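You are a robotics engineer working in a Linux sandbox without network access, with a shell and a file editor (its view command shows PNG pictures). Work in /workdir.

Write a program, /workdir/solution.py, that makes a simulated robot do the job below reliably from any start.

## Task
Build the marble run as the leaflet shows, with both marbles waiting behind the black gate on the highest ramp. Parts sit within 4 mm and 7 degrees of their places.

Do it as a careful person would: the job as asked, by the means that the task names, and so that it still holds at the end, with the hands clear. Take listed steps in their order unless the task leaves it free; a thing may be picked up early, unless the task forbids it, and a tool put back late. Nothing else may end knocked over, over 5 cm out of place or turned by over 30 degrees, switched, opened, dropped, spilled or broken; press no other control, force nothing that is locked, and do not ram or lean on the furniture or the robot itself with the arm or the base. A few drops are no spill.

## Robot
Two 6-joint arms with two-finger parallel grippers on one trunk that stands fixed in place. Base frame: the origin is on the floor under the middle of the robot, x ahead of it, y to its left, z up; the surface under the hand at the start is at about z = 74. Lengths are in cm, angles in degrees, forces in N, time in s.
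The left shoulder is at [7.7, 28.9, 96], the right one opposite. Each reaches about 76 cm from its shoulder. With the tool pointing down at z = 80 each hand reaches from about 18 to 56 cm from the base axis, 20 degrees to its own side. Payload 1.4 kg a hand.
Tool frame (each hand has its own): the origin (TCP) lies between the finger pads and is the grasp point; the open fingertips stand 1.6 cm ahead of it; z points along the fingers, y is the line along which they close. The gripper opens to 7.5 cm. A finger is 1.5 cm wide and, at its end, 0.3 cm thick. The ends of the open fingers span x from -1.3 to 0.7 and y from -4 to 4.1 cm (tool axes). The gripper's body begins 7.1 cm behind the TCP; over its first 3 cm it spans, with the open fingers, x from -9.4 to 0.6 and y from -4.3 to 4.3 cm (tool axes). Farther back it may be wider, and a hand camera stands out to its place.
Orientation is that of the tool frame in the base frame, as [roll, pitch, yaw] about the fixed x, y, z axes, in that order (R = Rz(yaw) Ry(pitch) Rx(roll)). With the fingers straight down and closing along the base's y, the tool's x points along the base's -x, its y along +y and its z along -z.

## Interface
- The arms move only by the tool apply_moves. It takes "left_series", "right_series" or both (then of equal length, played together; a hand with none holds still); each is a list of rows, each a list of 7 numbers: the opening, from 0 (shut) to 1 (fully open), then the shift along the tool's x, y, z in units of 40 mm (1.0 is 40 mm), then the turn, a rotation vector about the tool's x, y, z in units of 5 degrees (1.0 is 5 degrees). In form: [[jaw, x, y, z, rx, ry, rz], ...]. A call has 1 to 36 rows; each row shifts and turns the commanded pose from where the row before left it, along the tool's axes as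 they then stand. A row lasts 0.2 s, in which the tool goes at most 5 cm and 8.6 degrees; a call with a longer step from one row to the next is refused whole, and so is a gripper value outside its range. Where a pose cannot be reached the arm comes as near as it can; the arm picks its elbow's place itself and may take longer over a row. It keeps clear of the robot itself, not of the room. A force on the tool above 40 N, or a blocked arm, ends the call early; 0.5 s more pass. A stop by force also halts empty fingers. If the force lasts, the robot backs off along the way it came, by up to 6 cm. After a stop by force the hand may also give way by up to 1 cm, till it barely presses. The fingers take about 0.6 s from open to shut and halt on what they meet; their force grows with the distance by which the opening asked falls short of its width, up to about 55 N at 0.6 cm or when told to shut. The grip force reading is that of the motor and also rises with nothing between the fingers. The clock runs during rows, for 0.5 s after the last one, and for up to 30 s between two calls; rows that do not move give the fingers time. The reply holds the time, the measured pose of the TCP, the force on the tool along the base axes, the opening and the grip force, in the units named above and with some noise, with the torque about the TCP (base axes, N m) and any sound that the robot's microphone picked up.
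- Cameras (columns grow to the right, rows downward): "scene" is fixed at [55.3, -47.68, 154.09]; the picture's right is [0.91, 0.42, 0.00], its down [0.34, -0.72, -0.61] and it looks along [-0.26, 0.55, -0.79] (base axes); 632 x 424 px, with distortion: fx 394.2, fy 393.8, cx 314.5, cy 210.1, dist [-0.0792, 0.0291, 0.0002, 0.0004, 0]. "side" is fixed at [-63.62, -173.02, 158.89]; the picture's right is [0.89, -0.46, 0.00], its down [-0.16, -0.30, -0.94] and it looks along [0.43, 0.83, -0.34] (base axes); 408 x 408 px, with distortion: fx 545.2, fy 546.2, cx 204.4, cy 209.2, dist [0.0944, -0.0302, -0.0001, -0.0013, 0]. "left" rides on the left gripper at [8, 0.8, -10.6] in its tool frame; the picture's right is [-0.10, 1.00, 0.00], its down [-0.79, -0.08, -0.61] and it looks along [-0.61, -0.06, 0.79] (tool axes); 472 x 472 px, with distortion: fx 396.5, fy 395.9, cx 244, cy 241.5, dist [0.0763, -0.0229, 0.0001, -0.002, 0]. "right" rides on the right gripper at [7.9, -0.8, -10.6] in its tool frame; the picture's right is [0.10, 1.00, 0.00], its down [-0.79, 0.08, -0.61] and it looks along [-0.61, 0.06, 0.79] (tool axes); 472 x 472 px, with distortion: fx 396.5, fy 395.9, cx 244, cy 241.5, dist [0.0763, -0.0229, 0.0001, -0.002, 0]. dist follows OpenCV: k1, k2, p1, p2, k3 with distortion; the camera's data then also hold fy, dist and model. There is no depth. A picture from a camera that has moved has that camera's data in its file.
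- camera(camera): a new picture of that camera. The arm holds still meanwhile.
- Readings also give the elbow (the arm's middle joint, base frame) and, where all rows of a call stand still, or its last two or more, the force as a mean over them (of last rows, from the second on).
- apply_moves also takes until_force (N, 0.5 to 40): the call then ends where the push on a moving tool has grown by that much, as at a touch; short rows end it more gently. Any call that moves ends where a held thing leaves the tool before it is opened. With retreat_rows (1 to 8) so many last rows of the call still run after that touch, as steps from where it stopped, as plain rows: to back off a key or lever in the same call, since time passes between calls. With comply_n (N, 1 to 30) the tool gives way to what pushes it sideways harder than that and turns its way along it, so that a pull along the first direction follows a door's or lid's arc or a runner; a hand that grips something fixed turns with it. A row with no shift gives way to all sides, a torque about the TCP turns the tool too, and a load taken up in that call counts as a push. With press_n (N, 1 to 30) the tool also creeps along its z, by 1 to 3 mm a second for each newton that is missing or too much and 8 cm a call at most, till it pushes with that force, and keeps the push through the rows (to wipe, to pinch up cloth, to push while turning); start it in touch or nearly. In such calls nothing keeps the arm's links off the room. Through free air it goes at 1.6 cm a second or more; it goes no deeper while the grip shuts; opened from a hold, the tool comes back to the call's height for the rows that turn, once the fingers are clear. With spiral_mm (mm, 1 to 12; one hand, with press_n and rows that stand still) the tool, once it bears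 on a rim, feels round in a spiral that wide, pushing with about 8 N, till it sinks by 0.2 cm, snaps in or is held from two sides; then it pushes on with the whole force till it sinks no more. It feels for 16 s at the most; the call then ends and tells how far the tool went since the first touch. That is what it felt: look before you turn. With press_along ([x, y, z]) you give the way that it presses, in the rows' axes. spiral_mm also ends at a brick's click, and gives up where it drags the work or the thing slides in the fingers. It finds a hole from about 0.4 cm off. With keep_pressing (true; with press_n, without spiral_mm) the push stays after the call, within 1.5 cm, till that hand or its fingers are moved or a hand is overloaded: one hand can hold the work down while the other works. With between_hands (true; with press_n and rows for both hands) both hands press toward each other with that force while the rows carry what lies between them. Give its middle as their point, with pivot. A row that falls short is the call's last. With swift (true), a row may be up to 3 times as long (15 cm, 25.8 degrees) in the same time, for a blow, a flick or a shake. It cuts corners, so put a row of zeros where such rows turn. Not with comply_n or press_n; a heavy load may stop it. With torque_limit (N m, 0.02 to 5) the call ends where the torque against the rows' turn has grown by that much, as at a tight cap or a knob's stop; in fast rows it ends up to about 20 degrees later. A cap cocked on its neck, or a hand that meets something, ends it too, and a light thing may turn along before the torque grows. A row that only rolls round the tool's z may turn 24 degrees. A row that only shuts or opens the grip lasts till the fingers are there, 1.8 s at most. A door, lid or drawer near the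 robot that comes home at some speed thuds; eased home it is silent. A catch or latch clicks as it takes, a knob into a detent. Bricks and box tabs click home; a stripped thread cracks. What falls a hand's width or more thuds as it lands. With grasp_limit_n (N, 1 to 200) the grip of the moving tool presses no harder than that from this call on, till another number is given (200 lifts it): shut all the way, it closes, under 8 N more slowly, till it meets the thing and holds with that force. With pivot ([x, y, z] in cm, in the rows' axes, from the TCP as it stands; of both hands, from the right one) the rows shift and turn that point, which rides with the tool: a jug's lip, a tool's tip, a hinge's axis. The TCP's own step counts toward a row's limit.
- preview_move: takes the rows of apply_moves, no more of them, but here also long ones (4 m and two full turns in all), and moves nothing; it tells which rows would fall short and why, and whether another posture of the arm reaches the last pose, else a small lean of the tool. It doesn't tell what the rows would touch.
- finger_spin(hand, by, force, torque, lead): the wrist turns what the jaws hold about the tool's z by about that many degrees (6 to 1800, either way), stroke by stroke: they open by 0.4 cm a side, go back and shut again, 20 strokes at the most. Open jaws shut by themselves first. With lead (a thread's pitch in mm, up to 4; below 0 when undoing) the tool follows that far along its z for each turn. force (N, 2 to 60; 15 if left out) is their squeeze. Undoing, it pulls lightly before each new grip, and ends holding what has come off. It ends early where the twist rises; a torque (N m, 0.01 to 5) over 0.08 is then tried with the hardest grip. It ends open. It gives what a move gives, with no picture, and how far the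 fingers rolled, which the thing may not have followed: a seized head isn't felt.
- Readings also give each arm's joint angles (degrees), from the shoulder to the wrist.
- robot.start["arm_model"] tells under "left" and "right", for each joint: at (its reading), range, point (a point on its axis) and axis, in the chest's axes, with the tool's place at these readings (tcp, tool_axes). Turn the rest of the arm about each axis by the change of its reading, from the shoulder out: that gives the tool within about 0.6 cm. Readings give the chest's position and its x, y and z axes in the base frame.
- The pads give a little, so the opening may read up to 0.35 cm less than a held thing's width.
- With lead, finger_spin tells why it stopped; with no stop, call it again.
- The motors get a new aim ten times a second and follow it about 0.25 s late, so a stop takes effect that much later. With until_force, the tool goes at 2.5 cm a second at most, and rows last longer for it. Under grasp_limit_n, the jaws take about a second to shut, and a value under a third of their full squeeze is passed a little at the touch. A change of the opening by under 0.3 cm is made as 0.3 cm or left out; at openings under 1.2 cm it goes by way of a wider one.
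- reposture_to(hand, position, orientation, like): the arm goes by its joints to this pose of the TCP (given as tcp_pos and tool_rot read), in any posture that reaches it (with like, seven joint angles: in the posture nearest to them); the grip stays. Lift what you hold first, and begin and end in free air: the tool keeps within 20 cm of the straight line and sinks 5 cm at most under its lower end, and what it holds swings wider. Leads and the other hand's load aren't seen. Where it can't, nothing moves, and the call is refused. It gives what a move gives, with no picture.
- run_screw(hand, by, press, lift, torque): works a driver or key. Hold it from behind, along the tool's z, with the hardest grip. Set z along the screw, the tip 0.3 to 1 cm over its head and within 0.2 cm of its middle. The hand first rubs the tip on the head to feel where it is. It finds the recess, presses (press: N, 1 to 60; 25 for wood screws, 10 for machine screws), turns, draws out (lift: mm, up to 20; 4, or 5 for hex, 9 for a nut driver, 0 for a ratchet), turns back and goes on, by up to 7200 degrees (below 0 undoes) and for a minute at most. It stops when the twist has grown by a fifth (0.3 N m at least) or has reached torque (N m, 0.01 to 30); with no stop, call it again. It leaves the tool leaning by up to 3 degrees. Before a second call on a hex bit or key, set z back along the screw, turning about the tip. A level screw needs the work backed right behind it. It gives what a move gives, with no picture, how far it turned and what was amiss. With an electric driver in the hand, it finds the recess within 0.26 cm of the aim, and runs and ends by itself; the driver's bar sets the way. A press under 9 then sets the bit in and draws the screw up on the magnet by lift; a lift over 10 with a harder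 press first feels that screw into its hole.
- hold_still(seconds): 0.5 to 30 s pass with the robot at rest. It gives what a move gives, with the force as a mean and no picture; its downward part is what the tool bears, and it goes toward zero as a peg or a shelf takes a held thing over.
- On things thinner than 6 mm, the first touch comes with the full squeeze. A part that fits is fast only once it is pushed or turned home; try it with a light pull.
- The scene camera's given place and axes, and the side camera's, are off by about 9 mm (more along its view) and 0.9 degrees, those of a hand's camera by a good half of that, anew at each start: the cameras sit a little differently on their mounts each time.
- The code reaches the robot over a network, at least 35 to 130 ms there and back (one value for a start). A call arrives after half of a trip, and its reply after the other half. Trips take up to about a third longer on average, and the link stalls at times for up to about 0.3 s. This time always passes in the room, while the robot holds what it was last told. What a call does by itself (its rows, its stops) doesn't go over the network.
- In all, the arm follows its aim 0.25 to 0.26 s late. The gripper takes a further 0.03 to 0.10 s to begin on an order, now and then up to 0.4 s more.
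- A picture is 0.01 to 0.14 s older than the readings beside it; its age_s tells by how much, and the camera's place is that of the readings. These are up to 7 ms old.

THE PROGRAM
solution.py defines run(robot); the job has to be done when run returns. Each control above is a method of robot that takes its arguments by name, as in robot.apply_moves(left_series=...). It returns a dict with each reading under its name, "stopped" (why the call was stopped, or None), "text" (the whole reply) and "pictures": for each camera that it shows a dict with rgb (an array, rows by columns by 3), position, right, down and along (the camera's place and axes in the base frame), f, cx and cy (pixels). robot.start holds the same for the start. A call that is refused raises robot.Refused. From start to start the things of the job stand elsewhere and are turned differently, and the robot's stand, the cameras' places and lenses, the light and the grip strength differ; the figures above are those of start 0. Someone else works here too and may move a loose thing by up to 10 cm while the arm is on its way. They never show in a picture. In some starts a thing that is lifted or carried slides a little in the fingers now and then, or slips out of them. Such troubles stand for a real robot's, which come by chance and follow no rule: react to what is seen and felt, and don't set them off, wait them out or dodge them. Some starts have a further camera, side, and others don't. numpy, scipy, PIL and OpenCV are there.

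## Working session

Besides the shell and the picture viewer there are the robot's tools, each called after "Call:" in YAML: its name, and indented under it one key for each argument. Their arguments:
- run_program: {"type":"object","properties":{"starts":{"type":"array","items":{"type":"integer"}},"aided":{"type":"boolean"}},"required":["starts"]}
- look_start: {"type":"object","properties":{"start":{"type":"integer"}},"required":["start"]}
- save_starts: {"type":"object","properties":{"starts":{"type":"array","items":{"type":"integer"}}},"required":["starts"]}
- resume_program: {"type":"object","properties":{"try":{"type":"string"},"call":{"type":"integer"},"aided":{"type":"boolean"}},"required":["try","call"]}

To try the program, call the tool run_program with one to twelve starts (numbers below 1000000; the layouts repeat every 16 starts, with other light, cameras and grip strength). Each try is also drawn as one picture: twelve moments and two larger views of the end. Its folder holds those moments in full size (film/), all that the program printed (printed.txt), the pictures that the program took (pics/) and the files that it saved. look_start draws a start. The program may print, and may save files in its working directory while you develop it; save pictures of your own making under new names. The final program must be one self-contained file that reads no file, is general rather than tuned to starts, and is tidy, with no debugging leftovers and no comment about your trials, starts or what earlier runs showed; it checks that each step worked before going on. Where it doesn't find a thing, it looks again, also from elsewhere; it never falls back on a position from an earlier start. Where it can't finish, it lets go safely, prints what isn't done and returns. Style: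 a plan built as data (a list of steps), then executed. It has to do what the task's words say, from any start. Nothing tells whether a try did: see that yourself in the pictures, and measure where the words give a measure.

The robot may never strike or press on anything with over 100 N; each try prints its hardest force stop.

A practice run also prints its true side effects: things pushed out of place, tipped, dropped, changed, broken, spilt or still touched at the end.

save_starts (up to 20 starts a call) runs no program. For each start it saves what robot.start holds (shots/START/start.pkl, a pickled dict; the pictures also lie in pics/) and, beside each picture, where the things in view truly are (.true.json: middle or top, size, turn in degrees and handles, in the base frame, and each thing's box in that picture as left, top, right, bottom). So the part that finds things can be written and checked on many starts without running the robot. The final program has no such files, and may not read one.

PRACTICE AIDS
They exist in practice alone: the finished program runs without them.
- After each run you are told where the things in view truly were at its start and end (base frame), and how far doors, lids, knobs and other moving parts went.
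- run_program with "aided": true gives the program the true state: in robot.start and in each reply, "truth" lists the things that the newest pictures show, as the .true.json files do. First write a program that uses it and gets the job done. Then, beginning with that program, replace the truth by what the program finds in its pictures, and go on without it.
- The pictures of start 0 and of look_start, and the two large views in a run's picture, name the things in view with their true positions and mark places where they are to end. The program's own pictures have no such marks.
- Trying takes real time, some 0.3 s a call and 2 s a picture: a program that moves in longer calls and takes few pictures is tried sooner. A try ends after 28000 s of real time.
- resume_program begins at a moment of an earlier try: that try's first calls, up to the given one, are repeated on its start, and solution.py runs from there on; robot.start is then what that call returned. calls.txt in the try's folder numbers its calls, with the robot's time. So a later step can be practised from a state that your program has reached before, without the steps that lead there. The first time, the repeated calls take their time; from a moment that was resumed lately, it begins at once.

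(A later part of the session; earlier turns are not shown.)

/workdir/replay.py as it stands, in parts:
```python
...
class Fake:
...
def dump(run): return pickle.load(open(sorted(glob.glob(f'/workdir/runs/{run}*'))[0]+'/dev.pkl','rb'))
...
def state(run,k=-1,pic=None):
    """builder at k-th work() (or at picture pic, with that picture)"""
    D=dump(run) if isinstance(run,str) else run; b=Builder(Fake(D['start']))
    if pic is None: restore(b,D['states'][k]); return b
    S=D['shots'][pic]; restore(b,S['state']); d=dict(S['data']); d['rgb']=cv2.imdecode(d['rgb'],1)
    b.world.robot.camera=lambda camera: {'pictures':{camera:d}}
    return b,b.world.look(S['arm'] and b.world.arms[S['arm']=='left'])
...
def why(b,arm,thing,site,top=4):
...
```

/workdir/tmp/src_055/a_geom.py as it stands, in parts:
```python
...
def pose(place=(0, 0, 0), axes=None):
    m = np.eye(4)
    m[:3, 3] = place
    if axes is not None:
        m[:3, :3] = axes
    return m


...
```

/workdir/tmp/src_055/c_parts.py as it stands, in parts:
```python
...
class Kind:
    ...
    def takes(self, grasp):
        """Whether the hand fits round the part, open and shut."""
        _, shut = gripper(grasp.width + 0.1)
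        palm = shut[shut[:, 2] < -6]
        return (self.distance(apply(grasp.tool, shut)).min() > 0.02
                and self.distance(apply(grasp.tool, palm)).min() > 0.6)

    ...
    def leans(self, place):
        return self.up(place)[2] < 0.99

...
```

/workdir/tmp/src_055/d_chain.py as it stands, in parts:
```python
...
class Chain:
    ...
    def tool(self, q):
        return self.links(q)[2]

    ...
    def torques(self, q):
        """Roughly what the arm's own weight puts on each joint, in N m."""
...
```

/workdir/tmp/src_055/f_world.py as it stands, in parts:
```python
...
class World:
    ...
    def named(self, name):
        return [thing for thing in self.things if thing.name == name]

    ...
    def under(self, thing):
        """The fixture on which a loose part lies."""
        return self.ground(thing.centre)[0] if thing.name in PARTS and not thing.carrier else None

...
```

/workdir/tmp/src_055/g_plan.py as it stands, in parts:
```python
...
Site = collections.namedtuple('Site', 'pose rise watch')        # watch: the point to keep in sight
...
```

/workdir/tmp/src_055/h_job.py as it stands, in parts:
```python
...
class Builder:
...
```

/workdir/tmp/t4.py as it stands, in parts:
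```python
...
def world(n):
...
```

View /workdir/tmp/m.png

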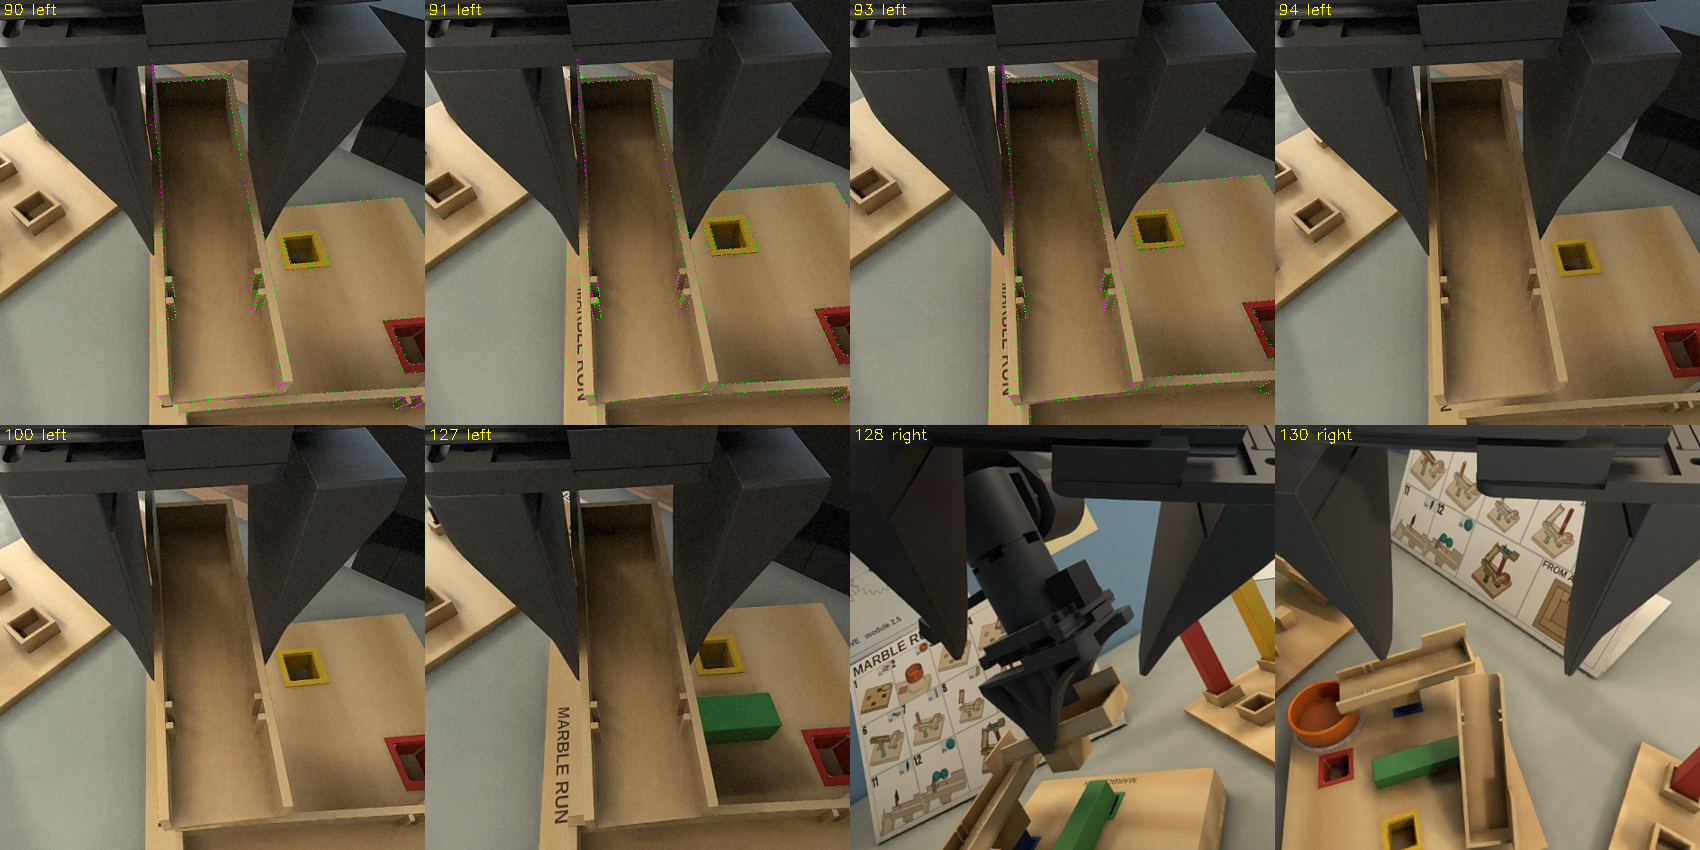

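```bash
cd /workdir && cat > tmp/j1.py <<'E'
from replay import *
import sys
np.set_printoptions(precision=2,suppress=True,linewidth=200)
def show(run,c0,c1):
    D=dump(run); b=Builder(Fake(D['start'])); 
    for name,q0,aim0,aims,q1,Fo,call in D['sends']:
        if c0<=call<=c1:
            arm=b.world.arms[name=='left']; T=arm.chain.torques(q1)
            print(call,name[0],len(aims),'q',q1.round(1),'dq',(q1-q0)[:5],'aim-q',(aims[-1]-q1)[:5],'T',T[1:4].round(1),'F',Fo)
show(sys.argv[1],int(sys.argv[2]),int(sys.argv[3]))
E
cp tmp/j1.py j1.py; python3 j1.py 055_start241 209 262; echo; python3 j1.py 055_start241 482 508
```

```text
211 l 55 q [ 47.2  40.7  44.3  81.5  88.1 -84. ] dq [ 50.13   8.22 -52.4   31.5   -0.82] aim-q [ 0.22 -1.02  0.42 -0.38  0.34] T [10.1  5.1  0.4] F [-4.9  4.9 -5.1]
212 l 10 q [ 47.3  51.8  44.3  81.5  88.1 -83.9] dq [ 0.09 11.07 -0.05 -0.05  0.01] aim-q [ 0.13 -0.11  0.47 -0.34  0.33] T [11.1  5.   0.1] F [-7.3  7.6 -2.9]
214 l 12 q [ 47.4  51.8  52.1  74.2  88.1 -83.9] dq [ 0.07  0.    7.8  -7.3   0.01] aim-q [ 0.13 -0.71 -0.45  0.1   0.25] T [11.1  5.   0.1] F [-4.9  4.7 -3.5]
216 l 4 q [ 47.4  51.8  51.7  74.6  88.1 -83.9] dq [ 0.01  0.01 -0.42  0.47 -0.01] aim-q [ 0.11 -0.72 -0.03 -0.11  0.26] T [11.1  5.   0. ] F [-1.9  2.1 -2.3]
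218 l 4 q [ 47.4  51.8  51.6  74.7  88.1 -83.9] dq [ 0.03  0.01 -0.07  0.03 -0.01] aim-q [ 0.08 -0.73  0.04  0.02  0.27] T [11.1  5.   0.1] F [ 1.8 -1.2 -0.9]
220 l 4 q [ 47.4  51.8  51.   75.2  88.1 -83.9] dq [-0.03 -0.05 -0.6   0.53  0.01] aim-q [ 0.11 -0.69  0.64 -0.47  0.26] T [11.1  5.   0.1] F [-3.2  2.8 -1.5]
222 l 4 q [ 47.5  51.8  50.8  75.8  88.1 -83.8] dq [ 0.08  0.04 -0.2   0.58  0.  ] aim-q [ 0.03 -0.72  0.84 -0.54  0.25] T [11.1  5.   0. ] F [-3.5  4.  -2. ]
224 l 4 q [ 47.3  51.8  50.4  75.6  88.1 -83.8] dq [-0.16 -0.03 -0.4  -0.17 -0.01] aim-q [ 0.18 -0.69  1.23 -0.22  0.27] T [11.1  5.   0.1] F [-2.6  2.9 -1.6]
226 l 4 q [ 47.4  51.8  50.4  76.   88.1 -83.8] dq [ 0.09  0.05 -0.03  0.43 -0.  ] aim-q [ 0.09 -0.74  1.26 -0.38  0.27] T [11.1  5.   0. ] F [-3.8  4.5 -1.2]
228 l 4 q [ 47.3  51.8  50.5  75.7  88.  -84. ] dq [-0.07 -0.03  0.11 -0.37 -0.11] aim-q [ 0.16 -0.7   1.15  0.09 -0.01] T [11.1  5.   0.1] F [ 4.2 -5.1  0.9]
230 l 4 q [ 47.4  51.8  50.7  75.9  87.9 -84. ] dq [ 0.07 -0.    0.21  0.21 -0.09] aim-q [ 0.09 -0.7   0.94 -0.12 -0.04] T [11.1  5.   0. ] F [ 4.2 -4.4  1.4]
232 l 4 q [ 47.5  51.8  50.7  75.3  87.9 -84. ] dq [ 0.06 -0.03 -0.   -0.58  0.02] aim-q [ 0.03 -0.68  0.95  0.12  0.03] T [11.1  5.   0.1] F [ 4.  -2.8  1.3]
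234 l 4 q [ 47.5  51.7  50.8  75.6  87.9 -84. ] dq [ 0.05 -0.04  0.11  0.27 -0.02] aim-q [-0.01 -0.64  0.84 -0.12  0.07] T [11.1  5.   0.1] F [-3.8  5.1 -2.5]
235 l 14 q [ 47.4  54.1  50.7  75.6  87.9 -84. ] dq [-0.07  2.37 -0.08  0.04 -0.01] aim-q [ 0.06 -1.09  0.92 -0.17  0.08] T [11.2  4.9 -0. ] F [-4.4  3.8 -2.5]
236 l 10 q [ 47.6  53.3  52.6  73.2  88.2 -84. ] dq [ 0.14 -0.77  1.87 -2.46  0.32] aim-q [ 0.09 -1.06  0.59 -0.67  0.21] T [11.2  5.   0. ] F [ 1.7 -2.1 -0.8]
237 l 2 q [ 47.6  53.3  52.4  73.2  88.2 -84. ] dq [-0.   -0.01 -0.15  0.06  0.  ] aim-q [ 0.   -0.21 -0.39 -0.07  0.01] T [11.2  5.   0. ] F [-6.1  7.6 -3.1]
239 l 11 q [ 47.5  52.6  55.8  70.2  88.4 -84. ] dq [-0.08 -0.77  3.39 -3.03  0.19] aim-q [ 0.08 -0.    0.26 -0.84  0.05] T [11.1  5.   0. ] F [-1.1  2.8  0.5]
240 l 2 q [ 47.4  52.6  55.1  70.8  88.4 -84. ] dq [-0.08 -0.   -0.7   0.61 -0.01] aim-q [ 0.08 -0.22  0.15 -0.61  0.02] T [11.1  5.   0. ] F [-8.3  8.1 -2. ]
242 l 9 q [ 47.5  52.5  56.1  69.9  88.5 -84. ] dq [ 0.07 -0.04  0.96 -0.92  0.11] aim-q [ 0.01  0.13  1.08 -1.74 -0.09] T [11.1  5.   0. ] F [ 2.5 -3.3  5.4]
243 l 2 q [ 47.5  52.4  55.2  70.8  88.5 -84. ] dq [-0.02 -0.07 -0.9   0.89  0.01] aim-q [ 0.02 -0.15  0.35 -0.9   0.01] T [11.1  5.   0. ] F [-8.   7.7 -1.2]
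245 l 12 q [ 47.6  52.9  46.7  78.8  88.2 -84. ] dq [ 0.12  0.42 -8.47  8.02 -0.31] aim-q [-0.1  -0.92  1.31 -0.8   0.19] T [11.2  5.   0. ] F [-6.3  7.7 -3.8]
249 l 10 q [ 47.6  51.6  51.6  74.8  88.2 -84. ] dq [ 0.02 -1.29  5.23 -4.07  0.09] aim-q [ 0.   -0.33 -0.37 -0.16  0.14] T [11.1  5.   0.1] F [-4.   4.3 -2.5]
251 l 4 q [ 47.6  51.7  51.3  74.7  88.3 -84. ] dq [ 0.02  0.07 -0.27 -0.11  0.09] aim-q [-0.02 -0.4  -0.1   0.04  0.06] T [11.1  5.   0.1] F [ 0.4  0.  -0.8]
253 l 4 q [ 47.6  51.7  51.3  74.7  88.2 -84. ] dq [-0.05 -0.02 -0.    0.01 -0.08] aim-q [ 0.03 -0.38 -0.1   0.23  0.15] T [11.1  5.   0.1] F [ 2.4 -2.4  1. ]
255 l 4 q [ 47.5  51.7  51.3  75.   88.2 -84. ] dq [-0.02 -0.02 -0.01  0.3  -0.03] aim-q [ 0.05 -0.36 -0.09 -0.08  0.08] T [11.1  5.   0.1] F [-1.4  1.2 -1.3]
257 l 13 q [ 47.6  52.5  51.2  75.1  88.2 -84. ] dq [ 0.05  0.83 -0.09  0.1   0.01] aim-q [-0.    0.31  0.   -0.18  0.07] T [11.1  5.   0. ] F [-7.6  7.8 -2.6]
258 l 9 q [ 47.6  51.5  53.1  73.2  88.5 -84. ] dq [ 0.05 -0.94  1.9  -1.87  0.29] aim-q [-0.05  1.25  0.08 -0.75 -0.14] T [11.1  5.   0.1] F [ 1.8 -1.5  5.4]
259 l 2 q [ 47.6  51.4  53.1  73.3  88.5 -84. ] dq [-0.04 -0.1  -0.02  0.07  0.01] aim-q [ 0.04 -0.12 -0.53 -0.08  0.  ] T [11.1  5.   0.1] F [-1.8  1.7  0.5]
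261 l 10 q [ 47.6  52.3  47.8  78.4  88.3 -84. ] dq [-0.02  0.82 -5.29  5.09 -0.19] aim-q [ 0.06 -0.17 -0.22 -0.13  0.06] T [11.1  5.   0. ] F [ 1.4 -1.3 -0.1]

482 r 12 q [-3.5 10.8 72.3 70.6 89.1 84.4] dq [ -0.08 -24.63  -0.49   0.52  -0.01] aim-q [ 0.22 -0.51  0.28 -0.65  0.05] T [6.8 5.3 0.7] F [5.7 0.  4.5]
483 r 27 q [46.6 12.5 66.9 73.7 88.2 -1.9] dq [50.1   1.75 -5.39  3.07 -0.86] aim-q [ 0.07  0.02 -0.6  -0.59  0.24] T [6.9 5.2 0.7] F [ 0.6  1.  -0.6]
484 r 17 q [46.7 35.9 68.1 72.9 87.9 -2. ] dq [ 0.11 23.37  1.18 -0.8  -0.31] aim-q [-0.04  1.59 -1.78  0.22  0.54] T [9.6 5.  0.1] F [-4.9 -5.3 -0.7]
487 r 12 q [46.9 32.2 73.9 68.6 88.1 -2. ] dq [ 0.24 -3.6   5.84 -4.35  0.32] aim-q [ 0.04  3.    0.72 -3.78 -0.  ] T [9.2 5.1 0.1] F [-3.1 -3.   8. ]
490 r 4 q [46.9 32.1 73.8 68.8 88.1 -1.9] dq [ 0.05 -0.01  0.01 -0.09  0.02] aim-q [-0.03  0.12  0.12 -1.45  0.01] T [9.2 5.1 0.1] F [-3.5 -3.  -1.4]
492 r 4 q [46.8 32.1 73.8 68.8 88.1 -1.9] dq [-0.05 -0.01 -0.01 -0.   -0.02] aim-q [ 0.02  0.13  0.13 -1.53  0.03] T [9.2 5.1 0.1] F [-0.2 -1.   0.5]
494 r 4 q [46.8 32.1 73.8 68.8 88.1 -1.9] dq [-0.03  0.   -0.01 -0.01  0.01] aim-q [ 0.05  0.13  0.14 -1.52  0.02] T [9.2 5.1 0.1] F [0.4 0.4 1.2]
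496 r 4 q [46.8 32.1 73.8 68.8 88.1 -2. ] dq [ 0.   -0.    0.01  0.01 -0.  ] aim-q [ 0.05  0.13  0.13 -1.54  0.02] T [9.2 5.1 0.1] F [-2.4 -3.2 -0.2]
498 r 4 q [46.7 32.1 73.8 68.8 88.1 -2. ] dq [-0.1  -0.01 -0.01 -0.   -0.  ] aim-q [ 0.15  0.14  0.14 -1.53  0.02] T [9.2 5.1 0.1] F [0.4 0.6 0.9]
500 r 4 q [46.8 32.1 73.8 68.8 88.1 -2. ] dq [ 0.05  0.   -0.01 -0.01  0.02] aim-q [ 0.1   0.14  0.15 -1.52  0.  ] T [9.2 5.1 0.1] F [-1.4 -0.4 -0.4]
502 r 4 q [46.8 32.1 73.8 68.8 88.1 -1.9] dq [-0.01  0.   -0.   -0.    0.  ] aim-q [ 0.1   0.14  0.15 -1.53 -0.  ] T [9.2 5.1 0.1] F [2.1 0.6 2.2]
504 r 4 q [46.8 32.1 73.8 68.7 88.1 -1.9] dq [ 0.01 -0.    0.03 -0.07 -0.  ] aim-q [ 0.1   0.14  0.12 -1.47  0.  ] T [9.2 5.1 0.1] F [-3.2 -3.4 -0.1]
506 r 4 q [46.9 32.1 73.7 68.7 88.1 -1.9] dq [ 0.15  0.04 -0.08 -0.   -0.02] aim-q [-0.05  0.1   0.2  -1.53  0.02] T [9.2 5.1 0.1] F [-1.2 -2.6  0.8]
508 r 4 q [46.9 32.1 73.7 68.7 88.1 -1.9] dq [-0.01 -0.    0.    0.    0.01] aim-q [-0.03  0.1   0.2  -1.53  0.01] T [9.2 5.1 0.1] F [-0.1 -1.   0.9]
```

```bash
cd /workdir && python3 view.py 055_start241 4 0.9 147 163 164:none 169 170:all 171 172 188:none 2>&1 | cut -c1-330; grep -h "entered h" runs/0[345]*_start*/log.txt | awk '{print $6}' | awk '{b=int(($1+1)*5)/5-1; c[b]++} END{for(k in c) print k, c[k]}' | sort -n | tr '\n' ';'
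```

```text
147; right; ramp 0.00/0; ramp 0.74/498
163; right; base+blue +cup+ramp+green 0.54/488; ramp 0.42/316
164; left
169; left; marbl 0.00/0; marbl 0.00/0; gate 0.00/0; ramp 0.70/414
170; left; base+blue +cup+ramp+green 0.69/470; ramp 0.43/416; ramp 0.60/484; ramp 0.66/466; ramp 0.66/466; ramp 0.43/417; ramp 0.60/484; ramp 0.66/466; ramp 0.66/466; ramp 0.06/45; ramp 0.37/84; ramp 0.20/320; ramp 0.29/461; ramp 0.31/438
171; left; base 0.70/284
172; left; red p 0.00/0; marbl 0.00/0; marbl 0.78/51; gate 0.00/0; ramp 0.80/417
188; right
-0.6 1;-0.4 9;-0.2 325;0 339;0.2 20;0.4 6;0.6 2;0.8 1;1 22;1.2 25;1.4 4;1.8 26;2 5;2.2 5;
```

View /workdir/tmp/m.png

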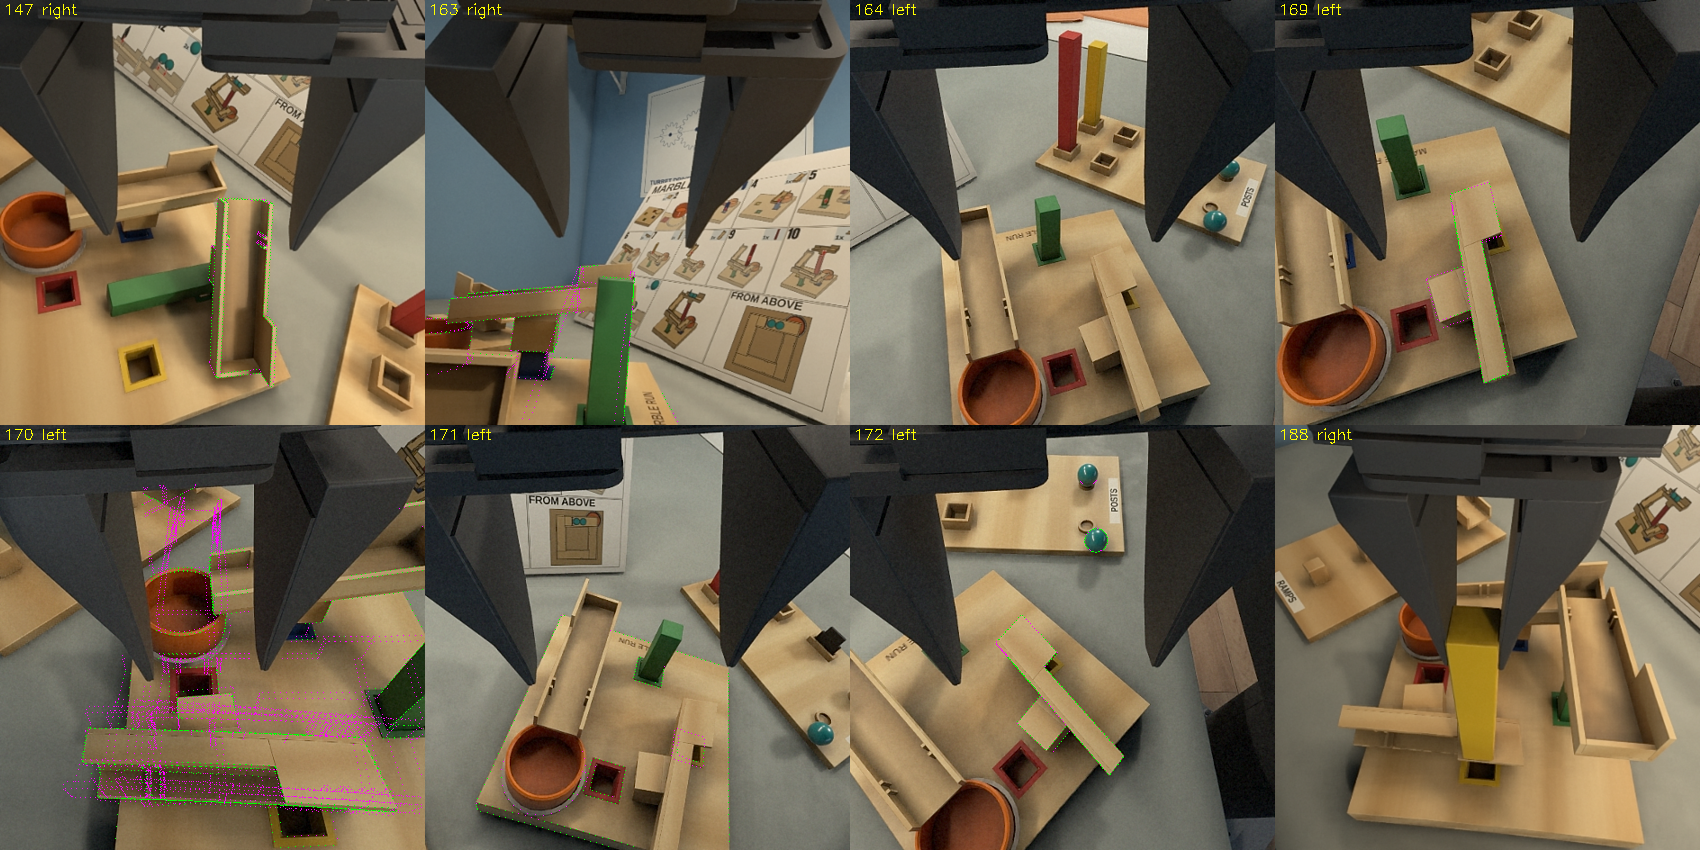

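```bash
cd /workdir && for f in runs/0[2345]*_start*/log.txt; do awk -v f=$(basename $(dirname $f)) '/WORK/{w=$5" "$6" "$8} /pressed to/{p=$0} /entered h/{ if ($6>0.28 && $6<1.7 && w !~ /gate|cup/) {sub(/.*pressed to/,"",p); print f, $1, w, "h",$6, $7,$8, "|", substr(p,1,60), substr($0,index($0,"TRUE")?index($0,"TRUE"):999,70)}}' $f; done; grep -n "SOCKET_DEPTH =\|COLLAR_DEPTH =\|SOCKET_DEPTH,\|COLLAR_DEPTH," src/c_parts.py | head; cat > tmp/t1.py <<'E'
from replay import *
np.set_printoptions(precision=2,suppress=True,linewidth=200)
D=dump('055_start241')
for pic in (169,172):
    b,p=state(D,pic=pic+1)
    for t in b.world.named('ramp'):
        if not t.carrier and b.world.under(t) is b.built['base']:
            print(pic,t.centre,t.pose[:3,:3].round(2).tolist(),t.kind.leans(t.pose),[(h.arm.name,round(h.cost,1),h.grasp.cost,h.grasp.tool[:3,3].round(1)) for h in b.planner.takes(t)[:4]])
            for a in b.world.arms: why(b,a,t,Site(t.pose,t.kind.lift,t.centre),3)
for r in b.world.kinds['ramp'].rests: print(r[:3].round(2).tolist())
E
cp tmp/t1.py t1.py; python3 t1.py
```

```text
040_start126 [312c yellow post  h 0.57 TRUE [-5.94 |  -0.90: h 0.57 F [-1.5 -1.9 -1.5] slid [0. 0. 0.] TRUE [-5.9 TRUE [-5.94  1.41  5.2 ] yaw 0 tilt 4 err [-0.09  0.64 -0.13] base [47
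043_start131 [183c ramp on blue h 0.29 TRUE [ |  -0.90: h 0.29 F [-9.2  3.4 -2.2] slid [ 0.01 -0.01 -0.07] T TRUE [ 6.01 -1.7   5.2 ] yaw 90 tilt 0 err [-0.1   0.07  0.11] base [5
051_start181 [110c blue post  h 0.30   |  -0.90: h 0.30 F [-6.7 -7.7 -0.3] slid [-0. -0.  0.]  
051_start190 [352c ramp on red h 0.62   |  -0.90: h 0.62 F [-1.8  0.7 -1.6] slid [0. 0. 0.]  
055_start241 [244c ramp on green h 0.57 off 0.18 |  -0.90: h 0.57 F [-8.   7.7 -1.2] slid [0. 0. 0.]  
16:SOCKET_DEPTH, COLLAR_DEPTH, SLOT, MARBLE = 2.0, 2.1, 2.84, 1.25
169 [31.07  1.91 78.52] [[-0.75, 0.0, -0.66], [0.66, -0.02, -0.75], [-0.02, -1.0, 0.02]] False [('right', np.float64(0.5), 2.0, array([ 0. , -0.6,  1.2])), ('left', np.float64(0.7), 2.0, array([ 0. , -0.6,  1.2])), ('left', np.float64(0.0), 3.0, array([ 4.5, -2.1,  2.6])), ('right', np.float64(0.2), 3.0, array([ 2.3, -2.1,  2.9]))]
     right withdrawn 398 3.069 [ 0.   -0.02 -1.  ] [35.6 33.2 28.  34.  32. ] [2.6 4.2 4.9 4.1 4.6] [(2.6, 'base hand'), (4.1, 'ramp hand')]
     right raised 398 3.069 [ 0.   -0.02 -1.  ] [35.6 33.4 28.2 34.  32. ] [2.6 4.2 4.8 4.1 4.6] [(2.6, 'base hand'), (4.1, 'ramp hand')]
     right raised 442 3.069 [ 0.33 -0.4  -0.86] [26.3 25.2 18.8 25.6 23.2] [2.5 3.  3.6 3.  3.6] [(2.5, 'base hand'), (3.3, 'cup hand')]
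     left withdrawn 465 3.069 [ 0.46 -0.55 -0.69] [40.5 39.1 38.7 41.7 43.3] [2.4 3.6 2.6 4.  4.3] [(2.4, 'base hand'), (3.3, 'ramp hand')]
     left raised 465 3.069 [ 0.46 -0.55 -0.69] [40.5 42.2 45.7 41.7 43.3] [2.4 4.  4.4 4.  4.3] [(2.4, 'base hand'), (3.3, 'ramp hand')]
     left withdrawn 402 1.584 [ 0.   -0.02 -1.  ] [47.8 41.9 33.7 43.3 38.8] [2.4 3.3 5.1 2.7 4.2] [(2.4, 'base hand'), (3.2, 'stand')]
172 [30.74  1.7  78.71] [[-0.75, -0.13, -0.65], [0.66, -0.13, -0.74], [0.02, -0.98, 0.18]] True [('left', np.float64(0.2), 3.0, array([ 4.5, -2.1,  2.6])), ('right', np.float64(0.3), 3.0, array([-4.7, -2.1,  4.6])), ('right', np.float64(0.3), 3.0, array([ 4.5, -2.1,  2.6])), ('left', np.float64(0.3), 3.1, array([ 4.4, -2.1,  2.6]))]
     right withdrawn 398 3.069 [-0.13 -0.13 -0.98] [24.3 19.9 11.  22.1 18. ] [2.3 4.1 4.4 4.  4. ] [(2.3, 'base hand'), (3.2, 'ramp hand')]
     right raised 398 3.069 [-0.13 -0.13 -0.98] [24.3 20.8 13.1 22.1 18. ] [2.3 4.  4.8 4.  4. ] [(2.3, 'base hand'), (3.2, 'ramp hand')]
     right withdrawn 402 1.584 [-0.13 -0.13 -0.98] [19.3 18.5  9.5 19.4 16.7] [2.3 4.  4.3 3.9 4.1] [(2.3, 'base hand'), (3.6, 'ramp hand')]
     left withdrawn 402 1.584 [-0.13 -0.13 -0.98] [45.6 39.5 31.2 41.2 36.6] [2.3 4.  4.3 4.  4.1] [(2.3, 'base hand'), (3.6, 'ramp hand')]
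     left raised 402 1.584 [-0.13 -0.13 -0.98] [45.6 39.7 31.5 41.2 36.6] [2.3 4.  4.8 4.  4.1] [(2.3, 'base hand'), (3.6, 'ramp hand')]
     left withdrawn 423 1.584 [-0.3   0.07 -0.95] [25.2 19.4 11.1 21.4 17.4] [2.2 2.8 4.1 3.1 3.9] [(2.2, 'base hand'), (2.5, 'ramp hand')]
[[1.0, 0.0, 0.0, 0.0], [0.0, 1.0, 0.0, 0.0], [0.0, 0.0, 1.0, 0.0]]
[[0.85, -0.0, -0.53, 0.0], [0.0, 1.0, -0.0, 0.0], [0.53, 0.0, 0.85, 0.77]]
[[1.0, 0.0, 0.0, 0.0], [0.0, 0.0, -1.0, 0.0], [0.0, 1.0, 0.0, 1.9]]
[[1.0, -0.0, 0.0, 0.0], [0.0, 0.0, 1.0, 0.0], [-0.0, -1.0, 0.0, 1.9]]
[[0.81, -0.57, 0.13, 0.0], [-0.57, -0.73, 0.39, 0.0], [-0.13, -0.39, -0.91, 4.42]]
```

```bash
cd /workdir && sed -n 1,150p src/c_parts.py | sed -n '1,12p;60,150p'; sed -n '205,262p' src/c_parts.py
```

```text
# ---------------------------------------------------------------- the parts (cm)

TABLE, BOARD, DECK = 74.0, 74.9, 76.6       # tops of the table, the parts boards and the base
POSTS = {'blue': 5.8, 'green': 9.4, 'yellow': 13.0, 'red': 16.6}
SOCKETS = {'blue': flat(6, -1, 0, 90), 'green': flat(-1, -6, 0, 0),     # x: the way its ramp runs
           'yellow': flat(-6, 1, 0, -90), 'red': flat(1, 6, 0, 180)}
RING = (6.0, 6.6)
PEGS = [(0.6, y) for y in (-8.8, -2.4, 4.0, 10.4)]
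HOLDERS = {'blue': (3.5, 5), 'green': (-4, 5), 'yellow': (3.5, 11), 'red': (-4, 11)}
LEANS = list(itertools.product((0, -9, 9), repeat=2))      # how a post can stand in its holder
HOMES = {'ramp': ('ramp board', [flat(*peg, 0.3, yaw) for peg in PEGS for yaw in (0, 180)]),
         'gate': ('post board', [flat(4.5, -2.5, 0)]),
    dots = gripper(round(opening, 1))[1]
    return dots, 0.7 * ramp_up(-dots[:, 2], 1, 8)


def hand_shape(opening, own):
    """What of a hand can hide things from a camera: from its own, the palm and fingers alone."""
    shape, solids = Shape(), gripper(round(opening, 1))[0].solids
    shape.solids = solids[:1] + solids[4:] if own else solids
    return shape


def finger_edges(opening):
    """The outline of the two fingers as their own hand's camera sees it."""
    edges = Shape(step=0.2)
    outer = np.array([(0.57, 0.27, 1.3), (0.585, 0.74, -1.2), (0.595, 1.9, -4.0)])
    outer[0, 1] = 0.305
    inner = np.array([(-0.64, 0, 1.4), (-1.775, 0, 0.14), (-5.5, 0.25, -4.0)])
    end = np.array([(0.57, 0.03, 1.51), (0.57, 0.24, 1.51)])
    for side in (-1, 1):
        for line, out in ((outer, side * EY), (inner, -side * EY), (end, EZ)):
            line = (line + (0, opening / 2, 0)) * (1, side, 1)
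            for a, b in zip(line, line[1:]):
                for point in edges.along(a, b):
                    edges.add_samples([point, unit(b - a), out, out], Shape.OUTER, '')
    return edges


def grasps(point, across, way, leans, width, gap=1.3, depth=0.6, cost=0.0):
    """Grasps that close across a point, coming in along a way that leans about the closing line."""
    for side, lean in itertools.product((1, -1), leans):
        y, z = side * across, turn(across * lean) @ way
        tool = pose(point, np.c_[np.cross(y, z), y, z]) @ pose((0.15, 0, -depth))
        yield Grasp(tool, width, min(width + gap, 7.5), cost + min(abs(lean), 90) / 150)


class Kind:
    """What a sort of part looks like, how it can lie and how it can be held."""

    def __init__(self, shape, solids=None, turns=(0,), flips=(), holds=(), weight_at=None, step=0.5,
                 force=45, lift=4.5):
        self.shape, self.solids, self.step = shape, solids or shape.solids, step
        self.force, self.lift = force, lift     # the grip's force; how far it is lifted straight up
        self.hider = shape
        corners = np.concatenate([solid.corners for solid in self.solids])
        self.corners, self.box = corners, block(*zip(corners.min(0), corners.max(0)))
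        self.hull, self.middle, self.radius = Solid(corners), self.box.middle, self.box.radius
        edges = [np.linspace(a, b, math.ceil(np.linalg.norm(b - a) / 1.5) + 1)
                 for solid in self.solids for a, b, _, _ in solid.edges()]
        dots = np.concatenate(edges)
        self.dots = dots[np.unique(np.round(dots / 0.7), axis=0, return_index=True)[1]]
        self.same = np.array([pose(axes=turn(EZ * yaw) @ turn(flip))
                              for flip in (0 * EX, *flips) for yaw in turns])
        self.period = 360 / len(turns)
        self.grasps = sorted(filter(self.takes, holds), key=lambda grasp: grasp.cost)
        self.rests = self.resting(self.middle if weight_at is None else np.array(weight_at))

    def distance(self, points, radii=0):
        """Distance of points, or balls, from the part; from its box where that is far enough."""
        out = self.box.distance(points)
        near = out - radii < 4
        if near.any():
            out[near] = np.min([solid.distance(points[near]) for solid in self.solids], axis=0)
        return out - radii

    def takes(self, grasp):
        """Whether the hand fits round the part, open and shut."""
        _, shut = gripper(grasp.width + 0.1)
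        palm = shut[shut[:, 2] < -6]
        return (self.distance(apply(grasp.tool, shut)).min() > 0.02
                and self.distance(apply(grasp.tool, palm)).min() > 0.6)

    def resting(self, centre):
        """The poses in which the part can lie on a level surface, upright first."""
        hull, downs, rests = self.hull, [], []
        for k in np.argsort(hull.normals[:, 2]):
            normal, offset = hull.normals[k], hull.offsets[k]
            foot = centre - (centre @ normal + offset + 0.01) * normal
            known = any((self.same[:, :3, :3] @ normal @ down > 0.97).any() for down in downs)
            if hull.distance(foot) < -0.005 and not known and not (rests and -offset > 5):
                downs.append(normal)
                axes = Rotation.align_vectors([-EZ], [normal])[0].as_matrix()
                rests.append(pose((0, 0, -offset), axes))
        return rests

    def yaws(self, rest):
        """The turns about the vertical at which the part, lying so, looks different."""
        if not len(self.shape.rows):
            return [0]
        alike = sum((rest @ same @ inverse(rest))[2, 2] > 0.99 for same in self.same)
        span = np.hypot(*(apply(rest, self.corners) - apply(rest, self.middle))[:, :2].T).max()
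        count = 1 if alike > 8 else math.ceil(2 * np.pi / alike * span / self.step / 1.3)
    holds += [grasp._replace(tool=pose(axes=turn(180 * EX)) @ grasp.tool) for grasp in holds]
    kind = Kind(Shape([block((-0.992, 0.992), (-0.992, 0.992), (-half, half))], colour, 0.2, 0.115),
                turns=(0, 90, 180, 270), flips=[180 * EX], holds=holds, step=0.4)
    kind.same = kind.same[:4]       # both ends look alike, but the upper one is to stay up
    return kind


def make_ramp():
    high, low = -6.9, 5.7
    collar = np.array(list(itertools.product((-1.46, 1.46), (-1.46, 1.46), (0.0, 1.0))))
    collar[:, 2] *= TROUGH[2, 3] - FALL * collar[:, 0]
    solids = [block((high, low), (-1.9, 1.9), (0, 0.31), TROUGH),
              block((high, low), (1.6, 1.9), (0, 1.6), TROUGH),
              block((high, low), (-1.9, -1.6), (0, 1.6), TROUGH),
              block((high, high + 4.3), (-1.9, -1.6), (0, 3.1), TROUGH),
              block((high, high + 0.3), (-1.9, 1.9), (0, 1.6), TROUGH), Solid(collar)]
    ribs = [block((SLOT + 0.25 * a, SLOT + 0.45 * a), (1.36 * b, 1.6 * b), (0.31, 1.58), TROUGH)
            for a in (-1, 1) for b in (-1, 1)]
    holds = []
    for x, cost in ((0, 0), (-1.6, 0.4), (1.6, 0.5), (-4.8, 1.8), (4.4, 1.85)):     # held by an end, it may swing
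        holds += grasps(apply(TROUGH, (x, 0, 0.8)), EY, -EZ, range(-170, 181, 10), 3.8, cost=cost)
        holds += grasps(apply(TROUGH, (x, 0, 0.4)), EY, -EZ, range(120, 241, 20), 3.8, depth=0.8, cost=cost + 0.5)
    for side in (-1, 1):
        holds += grasps((0, 0, 1.0), EX, side * EY, range(-90, 91, 15), 2.92, cost=2.0)
        for x in (-4.6, -2.3, 2.4, 4.4):        # across a wall and the floor, for a ramp that lies on its side
            wall = 3.1 if side > 0 and x < -2.6 else 1.6
            holds += grasps(apply(TROUGH, (x, -1.7 * side, wall / 2)), unit((FALL, 0, 1)), side * EY,
                            range(-45, 46, 15), 0.99 * wall, gap=1.8, depth=0.4, cost=TRICKY)
    for y in (-0.5, 0.5):
        holds += grasps(apply(TROUGH, (high + 0.15, y, 1.35)), EX, -EZ, range(-45, 46, 15), 0.3,
                        gap=2.0, depth=0.95, cost=TRICKY)
    holds += grasps((0, 0, 0.8), EY, EZ, range(-75, 76, 15), 2.92, cost=2.0)
    return Kind(Shape(solids + ribs), solids, holds=holds, weight_at=(-0.8, 0, 2.9))


def make_cup():
    shape = Round(2.95, 2.8, 'orange', 0.3)
    for radius, z, up, out in ((2.95, 2.8, 1, 1), (2.65, 2.8, 1, -1), (2.95, 0, -1, 1)):
        shape.add_circle(radius, z, up, out, Shape.OUTER, 'orange')
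    holds = [*grasps((0, 0, 1.7), EY, -EZ, range(-60, 61, 15), 5.9, gap=1.6),
             *grasps((0, 0, 1.1), EY, -EZ, range(120, 241, 30), 5.9, gap=1.6)]
    return Kind(shape, turns=range(0, 360, 15), holds=holds, force=18)


def make_gate():
    solids = [block((-0.2, 0.2), (-1.55, 1.55), (0, 2.3)), block((-0.2, 0.2), (-1.2, 1.2), (2.3, 3.7))]
    holds = [grasp for lean in range(-70, 71, 10)       # by the tab, with the fingers clear of the shoulders
             for grasp in grasps((0, 0, 3.35 + abs(lean) / 220), EY, -EZ, [lean], 2.4, gap=1.6, depth=1.05)]
    holds += [*grasps((0, 0, 3.0), EX, -EZ, range(-70, 71, 10), 0.4, gap=1.8, cost=2.0),
              *grasps((0, 0, 0.8), EY, -EZ, range(-170, 181, 20), 3.1, depth=1.2, cost=1.0),
              *grasps((0, 0, 0.8), EX, -EZ, range(90, 271, 30), 0.4, gap=1.8, cost=1.0)]
    kind = Kind(Shape(solids, 'black', 0.15, 0.1), turns=(0, 180), holds=holds, step=0.3)
    kind.rests.sort(key=lambda rest: -abs(rest[2, 0]))      # out of its holder it lies flat
    return kind


def make_marble():
    holds = [next(grasps((0, 0, 0), EY, -EZ, [0], 2.5, gap=1.6, depth=0.9))]
```

```bash
cd /workdir && ./lg 055_start245 "WORK first marble" | cut -c1-165 | head -48; echo; ./lg 055_start229 | grep -n -B4 -A6 "TROUBLE" | cut -c1-165 | head -70
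```

```text
[425c 159p 97s] WORK first marble
[427c 160p 98s] route marble [24.73 -17.48 76.05] ['take right 1.9 [-.2 . .9] [. . -1.]', 'put right 2.3 [-.2 . .9] [. . -1.]']
[430c 161p 98s] loose marble [24.89 -18.09 76.46] .76/51 [.01 .02 -.26 . . .03]
[432c 162p 98s] loose marble [24.92 -17.81 76.11] .89/42 [. .06 -.07 . . .01]
[434c 162p 98s] grip right 0 2.38
[436c 163p 98s] held by right .90/35 [.08 .01 -.18 -. -.03 -.]
[436c 163p 98s] WORK first marble
[436c 163p 99s] route marble [24.88 -17.85 80.78] ['put right 2.2 [-.1 -. .8] [-. -. -1.]']
[442c 165p 100s] lined up h .18 [-.07 .03 -.06 -.07 .06] bias [. . .] 
[443c 165p 100s] grip right 4.8999999999999995 4.88
[445c 166p 101s] CHECK first marble right .65/1117/0.3 .69/37/0.7 .76/37/0.7 [.03 .12 .04 . . -.] 
[445c 166p 101s] WORK second marble
[448c 167p 102s] route marble [38.02 -1.79 77.85] None
[448c 167p 125s] route marble [38.02 -1.79 77.85] None
[766c 167p 145s] route marble [38.02 -1.79 77.85] None
[766c 167p 153s] TROUBLE no direct way to bring a marble to its place
[766c 167p 153s] WORK second marble
[768c 168p 155s] route marble [38.02 -1.79 77.85] None
[768c 168p 172s] route marble [38.02 -1.79 77.85] None
[810c 168p 190s] route marble [38.02 -1.79 77.85] None
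[810c 168p 201s] TROUBLE no direct way to bring a marble to its place
[810c 168p 201s] WORK second marble
[812c 169p 202s] route marble [38.02 -1.79 77.85] None
[812c 169p 223s] route marble [38.02 -1.79 77.85] None
[1010c 169p 245s] route marble [38.02 -1.79 77.85] None
[1010c 169p 255s] forget marble [38.02 -1.79 77.85]
[1010c 169p 255s] TROUBLE no direct way to bring a marble to its place
[1010c 169p 255s] WORK second marble
[1014c 171p 257s] route marble [23.19 -24.87 76.05] ['take right 2.1 [-.2 . .9] [. . -1.]', 'put right 2.7 [-.2 . .9] [. . -1.]']
[1017c 172p 257s] loose marble [23.36 -24.66 75.76] .88/51 [. -.04 .04 -. -. -.01]
[1019c 173p 257s] loose marble [23.37 -24.74 76.06] .84/51 [-.01 -.1 .1 -. -. -.01]
[1022c 173p 257s] grip right 0 2.38
[1024c 174p 257s] held by right .89/35 [.03 .01 -.22 -. -.08 -.]
[1024c 174p 257s] WORK second marble
[1024c 174p 258s] route marble [23.53 -24.68 80.74] ['put right 2.9 [-.2 -. .8] [-. -. -1.]']
[1029c 176p 259s] lined up h .19 [-.02 -.08 -.88 .02 -.01] bias [. . .] 
[1030c 176p 259s] grip right 6.1 6.08
[1032c 177p 259s] CHECK second marble right .58/386/0.1 .74/43/0.8 .80/43/0.8 [.1 .08 .09 -. . -.] 
[1032c 177p 259s] WORK cup
[1035c 178p 260s] CHECK cup right .63/1444/0.4 .53/129/0.8 .53/113/0.7 [.02 -.08 -.01 .17 .3 -.] 
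[1035c 178p 260s] CHECK ramp on the blue post right .62/1440/0.4 .68/243/0.6 .69/241/0.6 [-.11 -. -.01 -.18 .4 .03] 
[1035c 178p 261s] CHECK ramp on the green post hidden .63/1459/0.4 .52/44/0.1 .68/43/0.1 
[1035c 178p 261s] CHECK ramp on the yellow post right .63/1429/0.4 .74/159/0.3 .75/162/0.3 [.08 -.08 -.03 .13 -.29 .07] 
[1035c 178p 261s] CHECK ramp on the red post right .64/1464/0.4 .70/312/0.6 .70/312/0.6 [.02 .02 -.01 -.06 .08 .69] 
[1035c 178p 262s] CHECK first marble hidden .68/1458/0.4 .00/0/0.0 .00/0/0.0 
[1035c 178p 262s] CHECK second marble hidden .68/1455/0.4 .64/18/0.4 .61/19/0.4 
[1035c 178p 262s] WORK ramp on the green post
[1038c 179p 263s] CHECK ramp on the green post right .61/1798/0.5 .73/371/0.9 .73/371/0.9 [.04 .01 -.04 .29 -.06 .09] 

72-[234c 85p 235s] CHECK ramp on the green post right .70/787/0.5 .81/294/0.7 .82/294/0.7 [-.05 -.04 -.01 .39 -.48 .15] 
73-[234c 85p 235s] WORK yellow post
74-[234c 85p 236s] route yellow post [38.52 -23.97 81.43] ['take right .3 [.3 . 5.8] [-.2 . -1.]', 'put right .1 [.3 . 5.8] [-.2 . -1.]']
75-[237c 86p 237s] forget yellow post [38.83 -23.53 81.09]
76:[237c 86p 238s] TROUBLE the yellow post is not where it was
77-[239c 87p 241s] WORK yellow post
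78-[239c 87p 242s] route yellow post [43.37 -30.17 81.44] ['take right .0 [.2 . 5.8] [. . -1.]', 'put right .0 [.2 . 5.8] [. . -1.]']
79-[242c 88p 243s] loose yellow post [43.32 -30.23 81.32] .71/169 [-.06 -.07 -.01 -.67 1.49 -.35]
80-[244c 89p 243s] loose yellow post [43.44 -30.12 81.33] .75/158 [.05 -.05 -.04 -.33 .69 .59]
81-[250c 89p 243s] grip right 0 1.92
82-[252c 90p 243s] held by right .80/163 [-.02 .01 -.03 .38 -.3 -.03]
--
134-[377c 137p 274s] WORK gate
135-[377c 137p 275s] route gate [35.28 34.42 75.23] None
136-[377c 137p 276s] route gate [35.28 34.42 75.23] ['take left 2.5 [-1.2 . .7] [1. . -.]', 'pass right 6.7 [-.3 . 4.4] [.2 . -1.]', 'put right 1.4 [-.3 . 4.4] [.2 .
137-[380c 138p 277s] forget gate [35.28 34.42 75.23]
138:[380c 138p 280s] TROUBLE the gate is not where it was
139-[382c 139p 282s] WORK gate
140-[390c 143p 310s] route gate [29.85 -28.07 76.75] ['take right .6 [-.5 . 4.4] [.3 . -.9]', 'put right .3 [-.5 . 4.4] [.3 . -.9]']
141-[392c 144p 310s] loose gate [30.01 -28.16 76.87] .71/93 [.1 .02 -.08 1.64 -.21 .22]
142-[394c 145p 310s] loose gate [30.04 -27.95 76.74] .80/90 [.1 .05 -.08 1.54 .04 .26]
143-[396c 145p 310s] grip right 0 2.3
144-[398c 146p 310s] held by right .96/84 [-.09 . .11 .12 1.39 -.13]
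```

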